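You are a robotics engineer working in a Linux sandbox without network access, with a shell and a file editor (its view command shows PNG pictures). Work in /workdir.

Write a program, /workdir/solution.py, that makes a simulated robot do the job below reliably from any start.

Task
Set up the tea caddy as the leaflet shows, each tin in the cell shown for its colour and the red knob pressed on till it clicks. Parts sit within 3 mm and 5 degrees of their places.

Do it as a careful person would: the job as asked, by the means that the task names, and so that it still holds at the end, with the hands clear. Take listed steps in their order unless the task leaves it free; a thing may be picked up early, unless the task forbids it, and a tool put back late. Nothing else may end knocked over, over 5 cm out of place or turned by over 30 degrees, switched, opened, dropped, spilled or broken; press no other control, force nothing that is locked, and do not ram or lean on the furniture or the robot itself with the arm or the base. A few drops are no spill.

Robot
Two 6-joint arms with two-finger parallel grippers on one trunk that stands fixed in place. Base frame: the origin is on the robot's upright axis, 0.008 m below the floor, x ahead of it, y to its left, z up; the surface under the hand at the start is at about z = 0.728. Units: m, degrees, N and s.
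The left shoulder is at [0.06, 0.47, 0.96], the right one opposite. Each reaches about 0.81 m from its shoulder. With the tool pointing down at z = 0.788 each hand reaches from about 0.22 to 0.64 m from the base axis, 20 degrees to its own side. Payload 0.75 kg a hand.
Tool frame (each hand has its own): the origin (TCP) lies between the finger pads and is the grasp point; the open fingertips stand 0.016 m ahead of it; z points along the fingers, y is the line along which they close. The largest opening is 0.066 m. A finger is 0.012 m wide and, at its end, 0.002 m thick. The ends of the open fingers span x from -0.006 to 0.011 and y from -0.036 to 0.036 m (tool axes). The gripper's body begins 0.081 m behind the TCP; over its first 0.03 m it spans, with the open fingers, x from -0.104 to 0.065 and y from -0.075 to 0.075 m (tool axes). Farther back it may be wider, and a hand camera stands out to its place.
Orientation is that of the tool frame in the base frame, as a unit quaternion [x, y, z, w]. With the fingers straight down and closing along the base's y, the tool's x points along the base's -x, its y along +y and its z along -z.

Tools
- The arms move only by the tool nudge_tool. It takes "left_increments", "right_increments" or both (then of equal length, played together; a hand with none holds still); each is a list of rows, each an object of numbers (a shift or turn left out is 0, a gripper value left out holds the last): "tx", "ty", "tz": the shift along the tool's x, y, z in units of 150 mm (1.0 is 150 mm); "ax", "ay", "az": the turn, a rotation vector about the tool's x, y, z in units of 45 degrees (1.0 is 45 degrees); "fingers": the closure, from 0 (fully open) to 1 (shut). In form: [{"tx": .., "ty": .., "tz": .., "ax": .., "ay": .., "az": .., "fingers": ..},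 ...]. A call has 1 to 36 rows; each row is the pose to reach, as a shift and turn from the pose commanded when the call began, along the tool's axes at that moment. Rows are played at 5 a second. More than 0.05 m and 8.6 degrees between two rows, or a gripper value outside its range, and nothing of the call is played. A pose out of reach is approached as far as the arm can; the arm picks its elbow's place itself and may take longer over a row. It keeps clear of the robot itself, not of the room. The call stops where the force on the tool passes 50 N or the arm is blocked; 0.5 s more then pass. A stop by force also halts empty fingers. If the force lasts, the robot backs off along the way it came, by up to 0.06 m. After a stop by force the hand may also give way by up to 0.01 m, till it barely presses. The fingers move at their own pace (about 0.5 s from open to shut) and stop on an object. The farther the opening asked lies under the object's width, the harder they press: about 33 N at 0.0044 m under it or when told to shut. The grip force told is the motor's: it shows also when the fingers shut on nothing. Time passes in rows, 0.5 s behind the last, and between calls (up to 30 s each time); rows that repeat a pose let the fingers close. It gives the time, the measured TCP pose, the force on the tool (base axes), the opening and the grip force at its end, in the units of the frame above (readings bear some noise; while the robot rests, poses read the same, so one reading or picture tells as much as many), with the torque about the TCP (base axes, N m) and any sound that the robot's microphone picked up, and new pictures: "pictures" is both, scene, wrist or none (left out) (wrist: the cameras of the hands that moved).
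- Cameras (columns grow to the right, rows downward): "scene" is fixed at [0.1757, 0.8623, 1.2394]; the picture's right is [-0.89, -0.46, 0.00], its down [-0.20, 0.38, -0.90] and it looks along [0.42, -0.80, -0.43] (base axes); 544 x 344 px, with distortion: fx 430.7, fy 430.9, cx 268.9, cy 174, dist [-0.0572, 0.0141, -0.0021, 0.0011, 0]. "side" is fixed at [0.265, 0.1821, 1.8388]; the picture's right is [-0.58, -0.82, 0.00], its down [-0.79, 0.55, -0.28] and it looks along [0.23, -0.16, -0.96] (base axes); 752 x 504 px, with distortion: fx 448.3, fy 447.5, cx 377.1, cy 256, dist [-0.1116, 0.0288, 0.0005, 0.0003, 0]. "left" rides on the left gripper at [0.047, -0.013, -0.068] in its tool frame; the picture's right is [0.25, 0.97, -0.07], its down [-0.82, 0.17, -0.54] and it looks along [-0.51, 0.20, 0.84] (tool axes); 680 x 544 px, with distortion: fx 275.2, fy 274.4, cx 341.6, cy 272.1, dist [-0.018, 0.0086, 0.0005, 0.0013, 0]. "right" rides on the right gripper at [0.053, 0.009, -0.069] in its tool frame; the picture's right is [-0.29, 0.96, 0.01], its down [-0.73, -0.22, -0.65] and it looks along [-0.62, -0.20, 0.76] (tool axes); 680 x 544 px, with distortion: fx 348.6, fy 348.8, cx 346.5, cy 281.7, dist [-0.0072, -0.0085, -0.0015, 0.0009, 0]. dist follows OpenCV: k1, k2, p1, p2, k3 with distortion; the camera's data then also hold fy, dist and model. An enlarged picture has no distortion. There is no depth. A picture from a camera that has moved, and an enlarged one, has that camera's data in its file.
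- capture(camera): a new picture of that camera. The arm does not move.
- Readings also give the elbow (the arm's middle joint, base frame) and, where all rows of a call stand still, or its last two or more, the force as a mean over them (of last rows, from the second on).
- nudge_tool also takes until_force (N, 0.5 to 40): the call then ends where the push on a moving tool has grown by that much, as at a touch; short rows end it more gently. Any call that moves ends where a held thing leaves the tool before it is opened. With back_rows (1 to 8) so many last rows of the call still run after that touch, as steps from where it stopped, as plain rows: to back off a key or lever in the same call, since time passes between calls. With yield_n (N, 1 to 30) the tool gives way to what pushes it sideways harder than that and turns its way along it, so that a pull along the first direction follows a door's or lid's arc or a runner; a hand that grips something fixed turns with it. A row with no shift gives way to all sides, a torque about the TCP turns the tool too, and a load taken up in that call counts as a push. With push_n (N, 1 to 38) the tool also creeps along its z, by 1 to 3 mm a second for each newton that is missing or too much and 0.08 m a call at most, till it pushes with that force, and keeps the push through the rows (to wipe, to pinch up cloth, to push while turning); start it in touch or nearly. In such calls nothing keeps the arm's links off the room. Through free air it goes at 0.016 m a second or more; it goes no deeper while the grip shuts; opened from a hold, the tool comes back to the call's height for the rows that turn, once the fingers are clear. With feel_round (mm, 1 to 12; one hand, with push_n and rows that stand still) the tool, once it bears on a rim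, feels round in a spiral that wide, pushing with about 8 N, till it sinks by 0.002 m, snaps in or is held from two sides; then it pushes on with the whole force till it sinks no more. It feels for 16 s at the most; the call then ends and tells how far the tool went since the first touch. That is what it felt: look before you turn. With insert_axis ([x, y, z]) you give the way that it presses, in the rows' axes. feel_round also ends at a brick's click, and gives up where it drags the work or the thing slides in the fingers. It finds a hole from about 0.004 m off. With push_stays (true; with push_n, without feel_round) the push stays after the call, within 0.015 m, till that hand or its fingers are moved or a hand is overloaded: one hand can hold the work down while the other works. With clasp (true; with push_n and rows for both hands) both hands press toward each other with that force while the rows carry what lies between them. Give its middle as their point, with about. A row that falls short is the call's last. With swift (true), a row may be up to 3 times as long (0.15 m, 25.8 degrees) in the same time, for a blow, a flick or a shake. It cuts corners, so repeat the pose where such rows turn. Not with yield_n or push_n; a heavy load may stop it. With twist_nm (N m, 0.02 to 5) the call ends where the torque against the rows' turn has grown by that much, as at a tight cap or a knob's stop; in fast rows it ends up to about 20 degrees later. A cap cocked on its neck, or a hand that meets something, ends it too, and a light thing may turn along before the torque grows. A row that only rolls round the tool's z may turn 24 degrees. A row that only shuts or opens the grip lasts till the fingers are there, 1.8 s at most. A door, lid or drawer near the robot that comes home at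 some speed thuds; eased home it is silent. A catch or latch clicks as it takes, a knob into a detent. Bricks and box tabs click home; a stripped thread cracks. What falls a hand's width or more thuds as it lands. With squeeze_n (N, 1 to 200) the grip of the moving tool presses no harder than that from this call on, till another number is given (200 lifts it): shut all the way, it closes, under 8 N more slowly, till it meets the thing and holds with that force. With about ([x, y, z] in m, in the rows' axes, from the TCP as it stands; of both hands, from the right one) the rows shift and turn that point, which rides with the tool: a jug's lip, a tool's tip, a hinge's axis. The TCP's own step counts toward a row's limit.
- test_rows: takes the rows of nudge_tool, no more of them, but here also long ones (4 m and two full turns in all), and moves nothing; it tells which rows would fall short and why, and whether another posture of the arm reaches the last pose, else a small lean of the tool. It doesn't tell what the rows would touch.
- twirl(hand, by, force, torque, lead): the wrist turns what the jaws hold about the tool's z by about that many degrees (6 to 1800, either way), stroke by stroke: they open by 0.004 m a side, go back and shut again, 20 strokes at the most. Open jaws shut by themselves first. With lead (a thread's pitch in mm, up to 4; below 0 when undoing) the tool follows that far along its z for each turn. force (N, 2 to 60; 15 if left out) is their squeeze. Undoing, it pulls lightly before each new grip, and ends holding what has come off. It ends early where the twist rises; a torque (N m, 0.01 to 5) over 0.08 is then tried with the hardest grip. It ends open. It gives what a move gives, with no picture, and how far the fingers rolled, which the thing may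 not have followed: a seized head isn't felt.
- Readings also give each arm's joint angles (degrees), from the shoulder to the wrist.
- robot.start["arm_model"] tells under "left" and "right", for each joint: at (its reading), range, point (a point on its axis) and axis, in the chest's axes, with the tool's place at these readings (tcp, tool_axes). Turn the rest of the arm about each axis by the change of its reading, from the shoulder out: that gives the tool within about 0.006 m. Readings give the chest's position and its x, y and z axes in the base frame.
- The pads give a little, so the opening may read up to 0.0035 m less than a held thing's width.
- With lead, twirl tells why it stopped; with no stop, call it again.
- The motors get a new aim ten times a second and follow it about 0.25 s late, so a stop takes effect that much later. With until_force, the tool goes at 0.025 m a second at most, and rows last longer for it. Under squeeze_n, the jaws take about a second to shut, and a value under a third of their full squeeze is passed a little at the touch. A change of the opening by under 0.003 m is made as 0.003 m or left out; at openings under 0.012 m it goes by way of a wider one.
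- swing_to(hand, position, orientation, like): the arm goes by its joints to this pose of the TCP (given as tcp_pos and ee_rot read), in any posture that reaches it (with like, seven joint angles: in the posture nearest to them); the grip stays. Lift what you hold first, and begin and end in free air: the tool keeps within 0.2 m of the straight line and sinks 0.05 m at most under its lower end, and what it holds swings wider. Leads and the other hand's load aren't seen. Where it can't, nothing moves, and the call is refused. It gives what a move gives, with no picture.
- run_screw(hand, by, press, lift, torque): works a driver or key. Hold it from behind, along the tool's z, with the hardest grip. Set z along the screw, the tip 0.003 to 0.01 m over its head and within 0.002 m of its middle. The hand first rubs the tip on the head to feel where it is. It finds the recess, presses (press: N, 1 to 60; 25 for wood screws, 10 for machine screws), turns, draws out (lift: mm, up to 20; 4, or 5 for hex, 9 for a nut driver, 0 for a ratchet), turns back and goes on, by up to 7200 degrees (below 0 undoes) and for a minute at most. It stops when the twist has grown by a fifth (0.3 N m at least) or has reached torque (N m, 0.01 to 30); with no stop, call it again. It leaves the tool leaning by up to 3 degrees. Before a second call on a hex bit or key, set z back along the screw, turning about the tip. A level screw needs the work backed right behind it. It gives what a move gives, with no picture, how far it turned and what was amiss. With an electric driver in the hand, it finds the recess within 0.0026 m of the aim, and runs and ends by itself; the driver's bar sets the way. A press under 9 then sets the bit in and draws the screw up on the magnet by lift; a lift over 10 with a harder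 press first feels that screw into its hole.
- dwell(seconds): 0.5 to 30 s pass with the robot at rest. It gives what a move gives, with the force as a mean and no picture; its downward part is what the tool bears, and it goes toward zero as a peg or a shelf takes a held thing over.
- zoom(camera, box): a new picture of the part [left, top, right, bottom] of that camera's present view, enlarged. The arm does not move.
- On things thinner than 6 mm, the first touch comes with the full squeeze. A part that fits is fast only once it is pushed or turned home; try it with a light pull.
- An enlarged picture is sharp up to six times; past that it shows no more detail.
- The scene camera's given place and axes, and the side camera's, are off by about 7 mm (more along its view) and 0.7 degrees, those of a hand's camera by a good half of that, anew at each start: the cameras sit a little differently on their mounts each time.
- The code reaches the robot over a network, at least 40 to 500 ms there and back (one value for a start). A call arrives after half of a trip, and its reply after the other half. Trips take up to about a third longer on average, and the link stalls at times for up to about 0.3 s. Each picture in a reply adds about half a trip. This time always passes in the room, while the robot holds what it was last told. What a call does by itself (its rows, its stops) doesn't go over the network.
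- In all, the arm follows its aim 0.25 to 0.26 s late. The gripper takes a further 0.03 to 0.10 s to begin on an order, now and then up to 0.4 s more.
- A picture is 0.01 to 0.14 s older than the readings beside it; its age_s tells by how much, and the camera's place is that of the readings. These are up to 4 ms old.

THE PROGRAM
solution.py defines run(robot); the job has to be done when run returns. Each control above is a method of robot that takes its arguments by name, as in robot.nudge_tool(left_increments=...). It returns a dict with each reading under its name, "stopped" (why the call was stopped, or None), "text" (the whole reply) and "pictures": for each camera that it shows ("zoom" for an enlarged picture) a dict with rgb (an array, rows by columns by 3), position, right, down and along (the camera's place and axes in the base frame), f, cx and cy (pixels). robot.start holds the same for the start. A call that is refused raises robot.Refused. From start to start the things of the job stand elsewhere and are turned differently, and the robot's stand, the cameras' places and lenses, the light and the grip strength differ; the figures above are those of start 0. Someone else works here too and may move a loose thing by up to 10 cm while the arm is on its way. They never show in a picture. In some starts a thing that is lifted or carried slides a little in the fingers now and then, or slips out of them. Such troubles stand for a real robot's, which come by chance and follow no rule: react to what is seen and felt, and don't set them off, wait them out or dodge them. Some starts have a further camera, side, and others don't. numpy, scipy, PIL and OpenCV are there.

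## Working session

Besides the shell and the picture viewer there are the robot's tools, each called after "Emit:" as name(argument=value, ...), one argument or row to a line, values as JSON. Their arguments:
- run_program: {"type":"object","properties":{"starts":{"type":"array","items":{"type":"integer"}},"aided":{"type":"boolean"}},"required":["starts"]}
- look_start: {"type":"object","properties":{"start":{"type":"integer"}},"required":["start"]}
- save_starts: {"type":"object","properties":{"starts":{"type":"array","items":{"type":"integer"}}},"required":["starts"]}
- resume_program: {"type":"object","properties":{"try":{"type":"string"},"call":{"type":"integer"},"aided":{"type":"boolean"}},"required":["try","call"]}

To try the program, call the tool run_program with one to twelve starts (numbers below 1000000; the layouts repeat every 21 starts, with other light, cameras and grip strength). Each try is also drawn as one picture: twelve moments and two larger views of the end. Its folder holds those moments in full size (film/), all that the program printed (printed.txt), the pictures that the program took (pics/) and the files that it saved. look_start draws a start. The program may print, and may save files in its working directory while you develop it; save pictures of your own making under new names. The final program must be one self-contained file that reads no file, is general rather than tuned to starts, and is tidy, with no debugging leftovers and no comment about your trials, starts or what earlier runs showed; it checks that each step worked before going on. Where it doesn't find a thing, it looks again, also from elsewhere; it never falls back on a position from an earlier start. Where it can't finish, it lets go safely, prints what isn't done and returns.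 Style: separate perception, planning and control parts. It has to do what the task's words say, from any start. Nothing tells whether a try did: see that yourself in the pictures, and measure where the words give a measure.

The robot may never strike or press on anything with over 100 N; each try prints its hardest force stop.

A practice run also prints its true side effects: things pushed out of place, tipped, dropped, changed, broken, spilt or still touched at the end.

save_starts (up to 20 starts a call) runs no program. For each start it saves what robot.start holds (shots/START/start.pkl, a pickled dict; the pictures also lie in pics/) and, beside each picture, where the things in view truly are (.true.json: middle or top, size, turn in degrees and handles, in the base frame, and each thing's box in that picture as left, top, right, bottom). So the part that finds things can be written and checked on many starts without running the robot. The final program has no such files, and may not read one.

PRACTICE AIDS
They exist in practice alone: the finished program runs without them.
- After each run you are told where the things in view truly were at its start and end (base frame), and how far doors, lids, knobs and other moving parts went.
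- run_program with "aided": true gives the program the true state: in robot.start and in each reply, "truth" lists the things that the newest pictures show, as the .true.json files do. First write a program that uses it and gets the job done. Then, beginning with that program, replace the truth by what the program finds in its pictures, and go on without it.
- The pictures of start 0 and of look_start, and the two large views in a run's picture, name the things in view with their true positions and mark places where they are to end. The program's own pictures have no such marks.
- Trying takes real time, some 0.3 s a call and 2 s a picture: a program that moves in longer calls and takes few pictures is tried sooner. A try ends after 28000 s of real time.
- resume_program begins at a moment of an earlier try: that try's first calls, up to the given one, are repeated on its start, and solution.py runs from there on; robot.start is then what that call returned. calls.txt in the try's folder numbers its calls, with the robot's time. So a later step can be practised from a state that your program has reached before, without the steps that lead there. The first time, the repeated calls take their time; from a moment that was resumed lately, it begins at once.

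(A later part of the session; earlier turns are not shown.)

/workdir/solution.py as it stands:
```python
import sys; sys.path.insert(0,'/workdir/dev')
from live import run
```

```bash
cd /workdir; ls; wc -l src/*.py; cat dev/plan.json; cat build.py
```

```text
__pycache__
bak
build.py
dev
mont.py
pics
runs
shots
solution.py
src
start0
surveys
v
   114 src/a_geometry.py
   174 src/b_shapes.py
    72 src/c_parts.py
   104 src/d_kinematics.py
    90 src/d_world.py
   225 src/e_vision.py
   331 src/f_finding.py
    97 src/g_calibration.py
    95 src/g_tracking.py
   477 src/h_planning.py
   182 src/i_control.py
   250 src/j_skills.py
   442 src/k_job.py
  2653 total
{}import glob,sys
s=''.join(open(f).read() for f in sorted(glob.glob('/workdir/src/*.py')))
open('/workdir/dev/sol.py','w').write(s); compile(s,'sol','exec')
if sys.argv[1:]==['final']: open('/workdir/solution.py','w').write(s)
else: open('/workdir/solution.py','w').write("import sys; sys.path.insert(0,'/workdir/dev')\nfrom live import run\n")
print(len(s.splitlines()),'lines')
```

```bash
cd /workdir; cat src/a_geometry.py src/b_shapes.py src/c_parts.py src/d_world.py
```

```text
import contextlib
import itertools
import os
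from functools import cache, partial

os.environ.setdefault("OPENBLAS_NUM_THREADS", "1")

import cv2
import numpy as np
from scipy.ndimage import gaussian_filter
from scipy.optimize import least_squares, linear_sum_assignment
from scipy.spatial import ConvexHull
from scipy.spatial.transform import Rotation

cv2.setNumThreads(1)

MM = 0.001
DEG = np.pi / 180
TABLE_GUESS = 0.725   # only where the search begins; the height is measured
X, Y, Z = np.eye(3)


class Trouble(Exception):
    """A step could not be done or could not be confirmed."""


# =============================================================================
# Geometry
# =============================================================================

def norm(v):
    return float(np.linalg.norm(v))


def unit(v):
    return v / (np.linalg.norm(v, axis=-1, keepdims=True) + 1e-12)


def turn(rotvec):
    return cv2.Rodrigues(np.asarray(rotvec, float))[0]


def rotvec(R):
    return Rotation.from_matrix(R).as_rotvec()


def pose(R=np.eye(3), p=(0, 0, 0)):
    T = np.eye(4)
    T[:3, :3], T[:3, 3] = R, p
    return T


def shift(p):
    return pose(p=p)


def inverse(T):
    return pose(T[:3, :3].T, -T[:3, :3].T @ T[:3, 3])


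def apply(T, points):
    return np.asarray(points) @ T[:3, :3].T + T[:3, 3]


def twist(xi):
    """The pose for a shift xi[:3] and a turn xi[3:]."""
    return pose(turn(xi[3:]), xi[:3])


def difference(A, B):
    """Shift and turn that lead from A to B, in A's axes."""
    D = inverse(A) @ B
    return np.r_[D[:3, 3], rotvec(D[:3, :3])]


def between(A, B, share):
    return A @ twist(share * difference(A, B))


def steps_between(A, B, step):
    """Poses on the straight way from A to B, at most a step and four degrees apart."""
    way = difference(A, B)
    count = int(max(norm(way[:3]) / step, norm(way[3:]) / (4 * DEG))) + 1
    return [between(A, B, k / count) for k in range(1, count + 1)]


def yaw_of(T):
    return float(np.arctan2(T[1, 0], T[0, 0]))


def wrap(angle):
    return (angle + np.pi) % (2 * np.pi) - np.pi


class Frame:
    """A pose that rides on a parent frame, or stands in the base frame."""

    def __init__(self, local, parent=None):
        self.local, self.parent = local, parent

    @property
    def T(self):
        return self.local if self.parent is None else self.parent.T @ self.local

    @property
    def p(self):
        return self.T[:3, 3]

    def put(self, T, parent=None):
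        self.parent = parent
        self.local = T if parent is None else inverse(parent.T) @ T

    def rides_on(self, other):
        return self is other or (self.parent is not None and self.parent.rides_on(other))


# =============================================================================
# Shapes of the parts (mm, at nominal size; the common scale is measured)
# =============================================================================

# Colours as log(R/G), log(G/B).
CHROMA = {
    "table": (-0.10, 0.02), "grey": (0.0, 0.0), "oak": (0.40, 0.62), "birch": (0.16, 0.32), "blue": (0.0, -1.30),
    "red": (1.25, 0.15), "orange": (0.72, 0.95), "yellow": (0.17, 1.45), "green": (-0.75, 0.80),
    "teal": (-1.05, -0.05), "purple": (0.62, -1.0), "white": (0.02, 0.03), "black": (0.0, -0.05),
}
DARK_COLOURS = ("grey", "black")
TIN_COLOURS = ("red", "orange", "yellow", "green", "teal", "purple", "white", "black")


def hull_planes(points):
    return np.unique(np.round(ConvexHull(points).equations, 7), axis=0)


def corners(lo, hi):
    return np.array(list(itertools.product(*zip(lo, hi))), float)


def skin_points(vertices, spacing=12 * MM):
    """Points along the edges and face diagonals of a convex solid, with its corners."""
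    pairs = {tuple(sorted(pair)) for face in ConvexHull(vertices).simplices for pair in itertools.combinations(face, 2)}
    points = np.vstack([np.linspace(vertices[a], vertices[b], int(2 * norm(vertices[a] - vertices[b]) / spacing) + 2)
                        for a, b in pairs])
    points = points[np.argsort(-np.linalg.norm((points - vertices.mean(0)) / np.ptp(vertices, axis=0), axis=1))]
    return np.vstack([vertices, points[np.unique(points // spacing, axis=0, return_index=True)[1]]])


class Shape:
    """Convex solids for occlusion and clearance, and edge samples for fitting.

    An edge sample is a point, the edge's direction there and a direction out of the material.
    """

    def __init__(self, solids, lines=()):
        self.solids = [np.asarray(s, float) * MM for s in solids]
        planes = [hull_planes(s) for s in self.solids]
        most = max(map(len, planes))
        self.planes = np.array([np.resize(p, (most, 4)) for p in planes], np.float32).transpose(1, 0, 2)
        self.vertices = np.vstack(self.solids)
        self.centre = (self.vertices.min(0) + self.vertices.max(0)) / 2
        self.radius = np.linalg.norm(self.vertices - self.centre, axis=1).max()
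        self.skin = np.vstack([skin_points(s) for s in self.solids])
        first, samples = self.solids[0], []
        for a, b in lines:
            faces = planes[0][np.abs(planes[0] @ np.r_[(first[a] + first[b]) / 2, 1]) < 1e-6]
            samples += [(p, unit(first[b] - first[a]), unit(faces[:, :3].sum(0)))
                        for p in np.linspace(first[a], first[b], int(norm(first[b] - first[a]) / MM) + 2)[1:-1]]
        self.edges, self.paint = np.reshape(samples, (-1, 3, 3)), np.zeros((0, 3, 3))

    def edge_samples(self, eye):
        return self.edges

    def distance(self, points):
        """A lower bound of each point's distance from the shape; below 0 inside."""
        return (self.planes[..., :3] @ points.T.astype(np.float32) + self.planes[..., 3:]).max(0).min(0)

    def hit(self, eye, rays):
        """How far along each ray the shape is first met (inf if never)."""
        slope = self.planes[..., :3] @ rays.T.astype(np.float32)
        slope[slope == 0] = 1e-12
        t = -(self.planes[..., :3] @ eye.astype(np.float32) + self.planes[..., 3])[..., None] / slope
        enter = np.where(slope < 0, t, 0).max(0)
        leave = np.where(slope > 0, t, np.inf).min(0)
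        return np.where(enter < leave, enter, np.inf).min(0)


class Blocks(Shape):
    """A union of boxes, each given as (x0, x1, y0, y1, z0, z1)."""

    def __init__(self, boxes, spacing=3.0):
        boxes = [(np.minimum(b[0::2], b[1::2]), np.maximum(b[0::2], b[1::2])) for b in boxes]
        super().__init__([corners(lo, hi) for lo, hi in boxes])
        samples = []
        for (lo, hi), a, su, sv in itertools.product(boxes, range(3), (-1, 1), (-1, 1)):
            along, u, v = np.eye(3)[a], su * np.eye(3)[a - 1], sv * np.eye(3)[a - 2]
            half = (hi - lo) / 2
            count = max(1, int((2 * half[a] - 3) / spacing))
            steps = (np.arange(count) - (count - 1) / 2) * spacing
            points = ((lo + hi) / 2 + half * (u + v) + np.outer(steps, along)) * MM
            free = np.all([self.distance(points + 0.1 * MM * d) > 0 for d in (u + v, u - v, v - u)], axis=0)
            samples += [(p, along, unit(u + v)) for p in points[free]]
        self.edges = np.array(samples)

    def add_hole(self, centre, radius):
        """Add the rim of a hole that runs along x."""
        angle = np.linspace(0, 2 * np.pi, 24, endpoint=False)[:, None]
        radial = np.cos(angle) * Y + np.sin(angle) * Z
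        rim = (np.asarray(centre) + radius * radial) * MM
        face = X if self.distance(rim[:1] + 0.1 * MM * X)[0] > 0 else -X
        self.edges = np.vstack([self.edges, np.stack([rim, np.cross(X, radial), unit(face - radial)], 1)])


class Turned(Shape):
    """A body of revolution about z; each section is a convex profile of (radius, z) points."""

    def __init__(self, sections, spacing=3.0):
        angle = np.linspace(0, 2 * np.pi, 16, endpoint=False)
        super().__init__([[(r * np.cos(a), r * np.sin(a), z) for r, z in s for a in angle] for s in sections])
        self.sections, self.spacing = [np.array(s) * MM for s in sections], spacing * MM

    def add_band(self, radius, low, high):
        """Add the two borders of a bright band."""
        angle = np.linspace(0, 2 * np.pi, 48, endpoint=False)[:, None]
        radial = np.cos(angle) * X + np.sin(angle) * Y
        self.paint = np.vstack([np.stack([(radius * radial + z * Z) * MM, np.cross(Z, radial), 0 * radial + toward], 1)
                                for z, toward in ((low, Z), (high, -Z))])

    def add_bore(self, radius):
        """Add the rim of a bore in the underside."""
        angle = np.linspace(0, 2 * np.pi, 24, endpoint=False)[:, None]
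        radial = np.cos(angle) * X + np.sin(angle) * Y
        self.edges = np.stack([radius * MM * radial, np.cross(Z, radial), unit(-Z - radial)], 1)

    def edge_samples(self, eye):
        samples = [self.edges]
        for profile in self.sections:
            steps = np.diff(np.vstack([(0, profile[0, 1]), profile, (0, profile[-1, 1])]), axis=0)
            normals = unit(np.c_[steps[:, 1], -steps[:, 0]])
            for k, (r, z) in enumerate(profile):
                angle = np.linspace(0, 2 * np.pi, int(2 * np.pi * r / self.spacing) + 6, endpoint=False)[:, None]
                radial = np.cos(angle) * X + np.sin(angle) * Y
                points = r * radial + z * Z
                below, above = (n[0] * radial + n[1] * Z for n in normals[k:k + 2])
                seen = (((eye - points) * below).sum(1) > 0) | (((eye - points) * above).sum(1) > 0)
                samples.append(np.stack([points, np.cross(Z, radial), unit(below + above)], 1)[seen])
            for (r, z0), (r1, z1) in zip(profile, profile[1:]):
                if r == r1 and norm(eye[:2]) > 1.02 * r:
                    for side in (-1, 1):
                        out = turn(Z * (np.arctan2(eye[1], eye[0]) + side * np.arccos(r / norm(eye[:2])))) @ X
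                        heights = np.arange(z0 + self.spacing / 2, z1, self.spacing)
                        samples.append(np.reshape([(r * out + z * Z, Z, out) for z in heights], (-1, 3, 3)))
        return np.vstack(samples)


class Body(Frame):
    def __init__(self, name, shape, colour, local, scale=1.0, parent=None):
        super().__init__(local, parent)
        self.name, self.shape, self.colour, self.scale = name, shape, colour, scale
        self.lost = False

    @property
    def upright(self):
        return self.T[2, 2] > 0.9

    @property
    def middle(self):
        return self.outside(self.shape.centre)

    def flipped(self, T):
        """The pose T with the body turned upside down about its middle."""
        middle = shift(self.shape.centre * self.scale)
        return T @ middle @ pose(turn(X * np.pi)) @ inverse(middle)

    def copy_at(self, local, parent=None):
        return Body(self.name, self.shape, self.colour, local, self.scale, parent)

    def at(self, x, y, z):
        """The point with these nominal coordinates (mm), in the base frame."""
        return apply(self.T, np.array([x, y, z]) * MM * self.scale)

    def outside(self, points):
        return apply(self.T, np.asarray(points) * self.scale)

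    def inside(self, points):
        return apply(inverse(self.T), points) / self.scale

    def distance(self, points):
        return self.shape.distance(self.inside(points)) * self.scale


# The caddy's x runs to the robot's right and its y to the back. Plates stand on their x axis.
LENGTH, WIDTH, RIM, FLOOR, POST, POST_TOP, HOLE = 137.9, 72.8, 55.0, 7.8, 10.0, 156.8, 135.1
PITCH, POCKET, POCKET_FLOOR = 65.0, 76.0, 30.0
PLATE, DIVIDER_HEIGHT, CARD_HEIGHT, SLOT_PITCH, SLOT_FLOOR = 5.0, 44.0, 115.0, 40.0, 8.0
TIN_RADIUS, TIN_HEIGHT = 23.8, 85.0
ROD_LENGTH, ROD_RADIUS, ROD_HEAD, ROD_STUB, ROD_AXIS = 329.0, 8.0, 20.0, 12.0, 25.0
KNOB_RADIUS, KNOB_HEIGHT = 14.0, 21.8


def caddy_shape(wall=5.9, liner=10.2, groove=3.25):
    boxes = [(-LENGTH, LENGTH, -WIDTH, WIDTH, 0, FLOOR), (-58, 58, 79.2, 84.7, POCKET_FLOOR, RIM),
             (-58, 58, WIDTH, 84.7, POCKET_FLOOR - 5, POCKET_FLOOR)]
    ribs = [-LENGTH + wall - groove, -PITCH, 0, PITCH, LENGTH - wall + groove]
    for s in (-1, 1):
        boxes += [(-LENGTH, LENGTH, s * (WIDTH - wall), s * WIDTH, FLOOR, RIM),
                  (s * (LENGTH - wall), s * LENGTH, wall - WIDTH, WIDTH - wall, FLOOR, RIM),
                  (s * LENGTH, s * (LENGTH + POST), -21.9, 21.9, 0, POST_TOP),
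                  (s * 51, s * 58, WIDTH, 79.2, POCKET_FLOOR, RIM)]
        boxes += [(a + groove, b - groove, s * (WIDTH - liner), s * (WIDTH - wall), FLOOR, RIM)
                  for a, b in zip(ribs, ribs[1:])]
        boxes += [(s * (LENGTH - liner), s * (LENGTH - wall), t * groove, t * (WIDTH - liner), FLOOR, RIM)
                  for t in (-1, 1)]
    shape = Blocks(boxes)
    for x in (-LENGTH - POST, -LENGTH, LENGTH, LENGTH + POST):
        shape.add_hole((x, 0, HOLE), 8.6)
    return shape


def plate_shape(length, height, notches=(), notch_z=(0, 0)):
    t, ends = PLATE / 2, [-length / 2 - 3, *notches, length / 2 + 3]
    whole = (notch_z[1], height) if notch_z[0] == 0 else (0, notch_z[0])
    teeth = [(a + 3, b - 3, -t, t, *notch_z) for a, b in zip(ends, ends[1:]) if notches]
    return Blocks([(-length / 2, length / 2, -t, t, *whole)] + teeth)


CADDY = caddy_shape()
SHORT = plate_shape(131.5, DIVIDER_HEIGHT, [0], (22, DIVIDER_HEIGHT))
LONG = plate_shape(261.5, DIVIDER_HEIGHT, [-PITCH, 0, PITCH], (0, 22))
CARD = plate_shape(100, CARD_HEIGHT)
RACK = Blocks([(s * 29, s * 41.5, max(y + 3, -100), min(y + 37, 100), SLOT_FLOOR, 27.3) for s in (-1, 1) for y in range(-120, 81, 40)]
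              + [(s * 29, s * 41.5, -100, 100, 0, SLOT_FLOOR) for s in (-1, 1)]
              + [(-29, 29, s * 88.5, s * 100, 0, SLOT_FLOOR) for s in (-1, 1)])
REST = Blocks([(s * 85, s * 97, -18, 18, 0, 16) for s in (-1, 1)] + [(-85, 85, -6, 6, 0, 5)]
              + [(s * 85, s * 97, t * 9, t * 18, 16, 24) for s in (-1, 1) for t in (-1, 1)])
TIN = Turned([[(TIN_RADIUS, 2.5), (TIN_RADIUS, TIN_HEIGHT - 1.5), (TIN_RADIUS - 1.5, TIN_HEIGHT)]])
TIN.add_band(TIN_RADIUS + 0.2, 65.7, 67.5)
ROD = Turned([[(10, 0), (14, 4), (14, ROD_HEAD)],
              [(ROD_RADIUS, ROD_HEAD), (ROD_RADIUS, ROD_LENGTH - ROD_STUB - 3), (6, ROD_LENGTH - ROD_STUB)],
              [(5.5, ROD_LENGTH - ROD_STUB), (5.5, ROD_LENGTH - 1.5), (4.2, ROD_LENGTH)]])
KNOB = Turned([[(KNOB_RADIUS, 0), (KNOB_RADIUS, KNOB_HEIGHT - 4), (10, KNOB_HEIGHT)]], spacing=2.0)
KNOB.add_bore(6)

# The gripper in tool axes; a finger's y counts outward from its pad.
PINCH = np.array([3.3, 0, 14]) * MM
FINGER_END = np.array([(-1.8, 0.2, 16.2), (8.4, 0.2, 16.2), (8.4, 1.9, 16.2), (-1.8, 1.9, 16.2),
                       (-14, 3.3, -24), (20.7, 3.3, -24), (17, 18.4, -24), (-10.4, 18.4, -24)])
FINGER_ROOT = np.array([(-22, 5, -44), (27, 5, -44), (24, 26, -44), (-18, 26, -44),
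                        (-20, 5, -75), (25, 5, -75), (23, 26, -75), (-16, 26, -75)])
FINGERS = [Shape([FINGER_END * (1, s, 1), np.vstack([FINGER_END[4:], FINGER_ROOT]) * (1, s, 1)],
                 lines=[(0, 1), (1, 2), (2, 3), (3, 0), (0, 4), (1, 5), (2, 6), (3, 7)]) for s in (-1, 1)]
LINKS = [Blocks([(-32, 32, -45, 45, 0, 330)], 50), Blocks([(-25, 25, -45, 45, 0, 315)], 50)]
OPENING = 66 * MM
TRUNK = Blocks([(-100, 175, -600, 600, 700, 845), (-100, 60, -70, 70, 835, 1600)]
               + [(-40, 150, s * 380, s * 560, 835, 1000) for s in (-1, 1)], 500)


def palm_shape(lens):
    x, y, z = lens / MM
    return Blocks([(-24, 30, -75, 75, -99, -75), (-28, 28, -30, 30, -215, -99), (-108, -28, -23, 23, -140, -98),
                   (30, x + 20, y - 15, y + 15, z - 22, z + 6)], 500)


class World:
    """What is known of the things on the table. They count as lost until they have been found."""

    def __init__(self):
        self.things, self.table, self.scale = [], TABLE_GUESS, 1.0
        self.trunk = Body("trunk", TRUNK, "grey", pose())
        self.caddy, self.rack = self._add("caddy", CADDY, "oak"), self._add("rack", RACK, "grey")
        self.shorts = [self._add("short divider", SHORT, "birch") for _ in range(3)]
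        self.long, self.card = self._add("long divider", LONG, "birch"), self._add("card", CARD, "blue")
        self.plates = [*self.shorts, self.long, self.card]
        for plate in self.plates:
            plate.parent = self.rack
        self.rod, self.rest = self._add("rod", ROD, "oak"), self._add("rod's rest", REST, "grey")
        self.tins = {colour: self._add(colour + " tin", TIN, colour) for colour in TIN_COLOURS}
        self.knob = self._add("knob", KNOB, "red")

    def _add(self, name, shape, colour):
        self.things.append(Body(name, shape, colour, pose(turn(-Z * np.pi / 2))))
        self.things[-1].lost = True
        return self.things[-1]

    def measure(self):
        """The caddy tells the table's height and the size of all parts."""
        self.table, self.scale = self.caddy.p[2], self.caddy.scale
        for body in self.things:
            body.scale = self.scale

    @property
    def known(self):
        return [body for body in self.things if not body.lost]

    @property
    def missing(self):
        return [body for body in self.things if body.lost]

    @property
    def small(self):
        """The tins and the knob, as far as they are loose on the table."""
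        return [body for body in self.known if body.shape in (TIN, KNOB) and body.parent is None]

    @property
    def floor(self):
        """The hands stay above this height: over everything while something isn't found."""
        return self.table + (0.19 if self.missing else 0)

    def group(self, body):
        return [b for b in self.things if b.rides_on(body)]

    def lose(self, body):
        body.put(body.T)
        for b in self.group(body):
            b.lost = True

    def seat(self, x, y, z=FLOOR, yaw=0):
        return pose(turn(Z * yaw * DEG), np.array([x, y, z]) * MM * self.scale)

    def seats(self, shape):
        """The places in the caddy for parts of this shape; the cells back row first and from left to right."""
        return {SHORT: [self.seat(x, 0, yaw=90) for x in (PITCH, 0, -PITCH)], LONG: [self.seat(0, 0)],
                CARD: [self.seat(0, POCKET, POCKET_FLOOR)],
                TIN: [self.seat((k % 4 - 1.5) * PITCH, (0.5 - k // 4) * PITCH) for k in range(8)]}.get(shape, [])

    @property
    def slots(self):
        return [self.seat(0, k * SLOT_PITCH, SLOT_FLOOR) for k in range(-2, 3)]

    @property
    def rod_to_go(self):
        """How far the rod is from home (nominal mm) once it lies in the first post's hole; else None."""
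        hole = self.rod.inside(self.caddy.at(LENGTH + POST, 0, HOLE)) / MM
        return hole[2] - ROD_HEAD if norm(hole[:2]) < 6 and hole[2] < ROD_LENGTH else None

    def vacancies(self, body):
        """The body's last pose, and those of the free seats and slots into which it may have fallen."""
        poses = [self.caddy.T @ seat for seat in self.seats(body.shape) if not self.caddy.lost]
        poses += [self.rack.T @ slot for slot in self.slots if body in self.plates and not self.rack.lost]
        return [body.T] + [T for T in poses if not any(b.distance(apply(T, [(0.02, 0, 0.03)]))[0] < MM for b in self.known)]

    def carrier_of(self, body):
        """The caddy, the rack or the rod, if the body is in it or on it."""
        if body is self.knob and not self.rod.lost and norm(body.middle - self.rod.at(0, 0, ROD_LENGTH)) < 12 * MM:
            return self.rod
        if body is self.rod and self.rod_to_go is not None:
            return self.caddy
        for carrier in (self.caddy, self.rack) if body.shape not in (CADDY, RACK, REST) else ():
            if not carrier.lost and np.all(np.abs(carrier.inside(body.middle)[:2]) < carrier.shape.vertices.max(0)[:2]):
                return carrier
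        return None
```

```bash
cd /workdir; cat src/j_skills.py; cat dev/live.py
```

```text
# =============================================================================
# Skills: looking, taking and leaving, each checked as it goes
# =============================================================================

# How far things may be off from where they are thought to be.
STANDING = spreads((3, 3, 1), (0.3, 0.3, 1))
STANDING_ROUND = spreads((3, 3, 1), (0.3, 0.3, 0))
LYING_ROUND = spreads(3, (1, 1, 0))
SLOTTED = spreads((2.5, 1.5, 1.5), (1.5, 0.5, 1))
IN_HAND = spreads((2, 0.4, 2), (1.2, 2.5, 1))
SEATED = spreads((0.8, 0.6, 2.5), (0.5, 1.5, 0.4))
IN_CELL = spreads((2, 2, 0.5), (0.2, 0.2, 0))
THREADED = spreads((0.4, 0.4, 3), (0.08, 0.08, 0))
PUSHED = spreads((2, 2, 0.2), (0.02, 0.02, 0.8))


def resting_spread(part):
    if isinstance(part.shape, Turned):
        return STANDING_ROUND if part.upright else LYING_ROUND
    return STANDING if part.parent is None else SLOTTED


class Skills:
    def __init__(self, robot):
        self.rig, self.world = Rig(robot), World()
        self.left, self.right = self.arms = self.rig.arms
        self.eyes = Eyes(robot, self.world, self.arms)
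        self.planner = Planner(self.world, self.arms)

    # ---- moving about ----

    def move_by(self, arm, way):
        self.rig.follow({arm: arm.line(shift(way) @ arm.tool.T, 8 * MM)})

    def withdraw(self, arm):
        """Leave the work by the way that the hand came in."""
        if arm.exit:
            (direction, point), arm.exit = arm.exit, None
            distance = (point - arm.tool.p) @ direction
            while distance > 3 * MM and arm.chain.strain(shift(distance * direction) @ arm.tool.T) > 1.2:
                distance -= 5 * MM
            if distance > 3 * MM:
                self.move_by(arm, distance * direction)

    def back_off(self, arm, distance):
        arm.exit = -arm.tool.T[:3, 2], apply(arm.tool.T, -distance * Z)
        self.withdraw(arm)

    def travel(self, arm, goal, width=None, make_way=True):
        self.withdraw(arm)
        path, other = self.planner.route(arm, goal, width), self.rig.other(arm)
        if path is None and make_way and not other.held:
            self.retire(other, make_way=False)
            path = self.planner.route(arm, goal, width)
        if path is None:
            raise Trouble(f"no free way for the {arm.name} hand")
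        arm.trim = pose()
        self.rig.follow({arm: path}, None if width is None else {arm: width})

    def hover(self, arm, T, way_out, width=None):
        """Travel to where the straight way in to the tool pose T begins."""
        self.travel(arm, shift(way_out) @ T, width)
        arm.exit = unit(way_out), T[:3, 3] + way_out

    def look_from(self, arm, eye, target, roll=0, width=OPENING, make_way=True):
        """Aim the camera at a spot on the table; places are those for the left arm, mirrored for the right."""
        mirror = np.array([1, arm.chain.side, 1])
        T = self.planner.gaze(arm.chain, mirror * eye, mirror * (*target, self.world.table), roll * arm.chain.side)
        self.travel(arm, T, width, make_way)

    def retire(self, arm, make_way=True):
        self.look_from(arm, (0.30, 0.36, 1.13), (0.42, 0.25), 0, None, make_way)

    # ---- keeping track of things ----

    def watch(self, arm, points, distance=0.24, elevation=35, crowd=(), ignore=(), along=None, away_from=()):
        """Put the arm's camera where it sees the points, and not near any of the places away_from."""
        poses = (T for T in self.planner.viewpoints(arm, points, distance, elevation, crowd, ignore, along)
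                 if all(norm((T @ arm.chain.mount)[:3, 3] - eye) > 0.13 for eye in away_from))
        for T in itertools.islice(poses, 12):
            if self.planner.route(arm, T, OPENING) is not None:
                self.travel(arm, T, OPENING)
                return True
        return False

    def review(self, suspect):
        """Look at all that is near a thing's last place from several sides, and search for what has gone."""
        world, views = self.world, []
        spot = np.array([*suspect.middle[:2], world.table])
        points = spot + corners((-0.05, -0.05, 0.09), (0.05, 0.05, 0.12))
        free = sorted((arm for arm in self.arms if not arm.held), key=lambda arm: norm(arm.chain.shoulder - spot))
        for reach, arm in zip((0.17, 0.3, 0.5), itertools.cycle(free)):
            if len(free) == 2:
                self.retire(self.rig.other(arm))
            for _ in range(3):
                if self.watch(arm, points, 0.3, 58, self.rig.other(arm).bodies, away_from=[view.camera.p for view in views]):
                    views.append(self.eyes.shot(arm).view)
            near = [b for b in world.known if b.parent is None and b is not world.rest and b.distance(spot[None])[0] < reach]
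            for body in self.eyes.gone(views, near, update=True):
                world.lose(body)
            if suspect.parent and not world.missing:
                world.lose(suspect)
            if views and world.missing:
                find_lost(Search(views, world, spot, (reach, reach)), world)
            if views and not world.missing:
                return
        if world.missing:
            raise Unseen(world.missing[0])

    def holder_of(self, part):
        return next((arm for arm in self.arms if part and arm.held is part), None)

    def hand_for(self, part):
        return self.holder_of(part) or min(self.arms, key=lambda arm: norm(part.middle - arm.chain.shoulder))

    def in_hand(self, arm):
        return spread_about(arm.held, arm.tool.T @ shift(PINCH), IN_HAND)

    def track_held(self, arm, views, others, optional=(), looseness=1.0):
        """Pictures tell the tilt of a tin or the knob only roughly, so only a clear swivel counts."""
        part, before = arm.held, arm.held.local
        self.eyes.track(views, {**others, part: looseness * self.in_hand(arm)}, optional)
        if part.shape in (TIN, KNOB) and norm(difference(before, part.local)[3:]) < 4.5 * DEG:
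            top = part.shape.vertices[:, 2].max() * part.scale * Z
            part.local = shift(apply(part.local, top) - apply(before, top)) @ before

    def check_hold(self, arm):
        """The fingers' opening tells whether the part is between them."""
        part = arm.held
        if not arm.grips(thickness_of(part, inverse(part.local))):
            arm.held = None
            self.world.lose(part)
            raise Unseen(part)

    # ---- taking and leaving parts ----

    def reach_for(self, arm, part, grip, station, spread):
        self.hover(arm, part.T @ grip, station.way_out, station.width)
        views = self.eyes.views(arm)
        self.eyes.track(views, {part: spread})
        if part.shape in (TIN, KNOB) and not part.upright and self.eyes.prefer(views, part, part.flipped(part.local), spread, 0.9):
            raise Trouble(f"the {part.name} lies the other way round")
        for body in self.eyes.gone(views, [b for b in self.world.small if b is not part and norm(b.p - part.p) < 0.2]):
            raise Unseen(body)
        self.rig.settle(arm, shift(station.way_out) @ part.T @ grip, 3 * MM)
        self.rig.settle(arm, part.T @ grip, 2 * MM)
        self.eyes.track(self.eyes.views(arm), {part: 0.4 * spread})
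        self.rig.settle(arm, part.T @ grip, 1.2 * MM)

    def take(self, arm, part, grip):
        self.rig.grip({arm: 0})
        if not arm.grips(thickness_of(part, grip)):
            self.let_go(arm, min(arm.width + 8 * MM, OPENING))
            raise Unseen(part)
        off = difference(pose(), inverse(arm.tool.T) @ part.T @ grip) * (1, 0, 1, 0, 1, 0)
        part.put(arm.tool.T @ twist(off) @ inverse(grip), arm.tool)
        arm.held = part

    def let_go(self, arm, width, onto=None):
        if arm.held:
            arm.held.put(arm.held.T, onto)
        arm.held = None
        self.rig.grip({arm: width})
        self.rig.reset_aim(arm, arm.aim)

    def take_over(self, taker, grip, station):
        """Take the part out of the other hand, which then backs off."""
        giver = self.rig.other(taker)
        self.reach_for(taker, giver.held, grip, station, self.in_hand(giver))
        self.take(taker, giver.held, grip)
        giver.held = taker.exit = None
        self.let_go(giver, min(giver.width + 20 * MM, OPENING))
        self.back_off(giver, 45 * MM)

    def pick(self, move):
        arm, part = move.arm, move.part
        if arm.held is not part:
            part.put(move.poses[0], part.parent)
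            self.reach_for(arm, part, move.grip, move.source, resting_spread(part))
            self.take(arm, part, move.grip)

    def fetch(self, move):
        """Take the part, unless it is in the hand, and hold it where its way in begins."""
        arm = move.arm
        self.pick(move)
        self.withdraw(arm)
        self.check_hold(arm)
        self.hover(arm, move.poses[-1] @ inverse(move.part.local), move.target.way_out)
        self.check_hold(arm)

    def park(self, move):
        """Put a tin or the knob on a free spot."""
        arm, part = move.arm, move.part
        self.fetch(move)
        self.track_held(arm, self.eyes.views(arm), {}, [part])
        goal = move.poses[-1] @ inverse(part.local)
        self.rig.settle(arm, shift(6 * MM * Z) @ goal, 3 * MM)
        self.rig.feed(arm, shift(-2 * MM * Z) @ goal, -Z, force=2.0)
        self.rig.relax(arm)
        self.let_go(arm, move.target.width)
        part.put(shift((part.p - move.poses[-1][:3, 3]) * (1, 1, 0)) @ move.poses[-1])
        self.withdraw(arm)
        self.eyes.track(self.eyes.views(arm), {part: resting_spread(part)})

    def slide(self, arm, body, goal):
        """Draw the rack or the caddy over the table."""
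        move, height = plan_slide(self.planner, arm, body, goal), body.p[2]
        if move is None:
            raise Trouble(f"no grip on the {body.name}")
        self.pick(move)
        try:
            self.rig.play({arm: arm.aims_for(arm.line(goal @ inverse(body.local), 3 * MM))})
        finally:
            self.rig.relax(arm)
            self.let_go(arm, move.target.width)
            body.put(pose(turn(Z * yaw_of(body.T)), (*body.p[:2], height)))
        self.withdraw(arm)
        self.eyes.track(self.eyes.views(arm), {body: 2 * STANDING})

    def carry(self, caddy, way, grips):
        """Both hands take the caddy by its posts."""
        rig = self.rig
        for arm, (grip, station, _) in grips.items():
            self.reach_for(arm, caddy, grip, station, STANDING)
        rig.grip({arm: 0 for arm in self.arms})
        holds = {arm: inverse(caddy.T) @ arm.tool.T for arm in self.arms}

        def held():
            return [arm for arm, (_, _, thickness) in grips.items() if arm.grips(thickness)]

        try:
            for leg in (way[:1], way[:1], way[1:6], way[6:], [shift((caddy.p[2] + 8 * MM - way[-1][2, 3]) * Z) @ way[-1]]):
                if len(held()) < 2:
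                    raise Unseen(caddy)
                poses = [T for A, B in zip([caddy.T, *leg], leg) for T in steps_between(A, B, 14 * MM)]
                rig.follow({arm: [arm.chain.readings_for(T @ hold @ inverse(arm.trim)) for T in poses]
                            for arm, hold in holds.items()})
                caddy.put(leg[-1])
        finally:
            caddy.put(shift((self.world.table - caddy.p[2]) * Z) @ caddy.T)
            for arm in self.arms:
                arm.forget_leads()
            if held():
                rig.play({arm: arm.aims_for(arm.line(shift(-2 * MM * Z) @ caddy.T @ holds[arm], 3 * MM)) for arm in held()})
            for arm, (_, station, _) in grips.items():
                self.let_go(arm, station.width)
                self.back_off(arm, 55 * MM)
        self.eyes.track(self.eyes.views(self.left) + self.eyes.views(self.right), {caddy: STANDING})
from hooks import *
for n in ['survey','carry','slot_in','stand_in','park','slide','watch','thread_rod','fit_knob','touch','take','let_go','review','recover','check_tins','squeeze_handle','give_up']: announce(n)
def where(e): return '<'.join(f.name for f in traceback.extract_tb(e.__traceback__)[::-1] if 'sol.py' in f.filename and f.name!='attempt')
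_ca=sol.calibrate_arms
def ca(chains,shots,w): pickle.dump((shots,),open('shots.pkl','wb')); return _ca(chains,shots,w)
sol.calibrate_arms=ca
def pr(s):
    e=sys.exc_info()[1]; s=re.sub(r'stopped in row.*left the tool.*','DROP',s); s=f'{G.n} {s[:90]} '+(where(e)[:32] if e and s[0]=='T' else ''); log('PRINT',s); print(s.replace("isn't where it was expected","unseen").replace('Trouble: the','').replace('Trouble: ',''),end='| ')
sol.print=pr
def a_gone(eyes,r,c,views,bodies,update=False):
    if r or update: log('  gone',[b.name for b in r],'of',len(bodies))
    if r and G.pics and views: pickle.dump((views,bodies,eyes.world),open(f'gone_{G.n:04d}.pkl','wb')); mont([draw(x,bodies=eyes.world.known) for x in views],min(len(views),3),f'gone_{G.n:04d}.jpg')
wrapm(Eyes,'gone',a_gone)
wrapm(Search,'accept',lambda s,r,c,b:log('  found',b.name,v(b.p/MM),v(rotvec(b.T[:3,:3])/DEG)))
wrapm(Job,'leave_seated',lambda j,r,c,m,*a:log('SEATED',m.part.name,v(r/U)))
import os,json,re
CFG=json.load(open('/workdir/dev/plan.json')).get((re.findall(r'start(\d+)',os.getcwd()) or [''])[-1],{})
_follow=Rig.follow
def follow(rig,paths,widths=None):
    st=[f.name for f in traceback.extract_stack()]
    for arm,path in paths.items():
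        for d in CFG.get('drop',[]):
            if arm.held and d[0] in arm.held.name and d[1] in st:
                CFG['drop'].remove(d); _follow(rig,{arm:path[:max(1,int(len(path)*d[2]))]}); log('TESTDROP',d,v(arm.held.middle/MM))
                rig.grip({arm:min(arm.width+.012,.066)}); rig.grip({arm:0}); raise Stopped('TEST')
    _follow(rig,paths,widths)
Rig.follow=follow
def a_locate(s,r,c,b):
    if G.pics and G.n>40: pickle.dump((s.views,b,s.world,c),open(f'loc_{G.n:04d}.pkl','wb')); mont([draw(x,bodies=[b],scene=s.world.known) for x in s.views],3,f'loc_{G.n:04d}.jpg')
wrapm(Search,'locate',a_locate,lambda s,b:b.T)
def run(robot):
    P,job,step=begin(robot); mock=type(robot).__name__=='Mock'
    try:
        if step==0: job.attempt(job.survey)
        if step<=1: job.plan=[(n,getattr(a,'func',a).__name__,getattr(a,'args',()),p) for n,a,p in job.steps()]
        for k in range(max(step,1),len(job.plan)+1):
            if k not in CFG.get('steps',[k]): continue
            if not mock and k>step: job.rig._call(P.dwell,seconds=.5); checkpoint(job,k)
            n,a,args,p=job.plan[k-1]; job.attempt(partial(getattr(job,a),*args),p)
        print('DONE',G.n,end=' ')
    except Trouble as e: print('GAVE UP',end=' '); job.give_up()
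    except Exception as e: log(traceback.format_exc()); print('CRASH',traceback.format_exc()[-400:])
    if not mock: pickle.dump(job.world,open('world.pkl','wb'))
```

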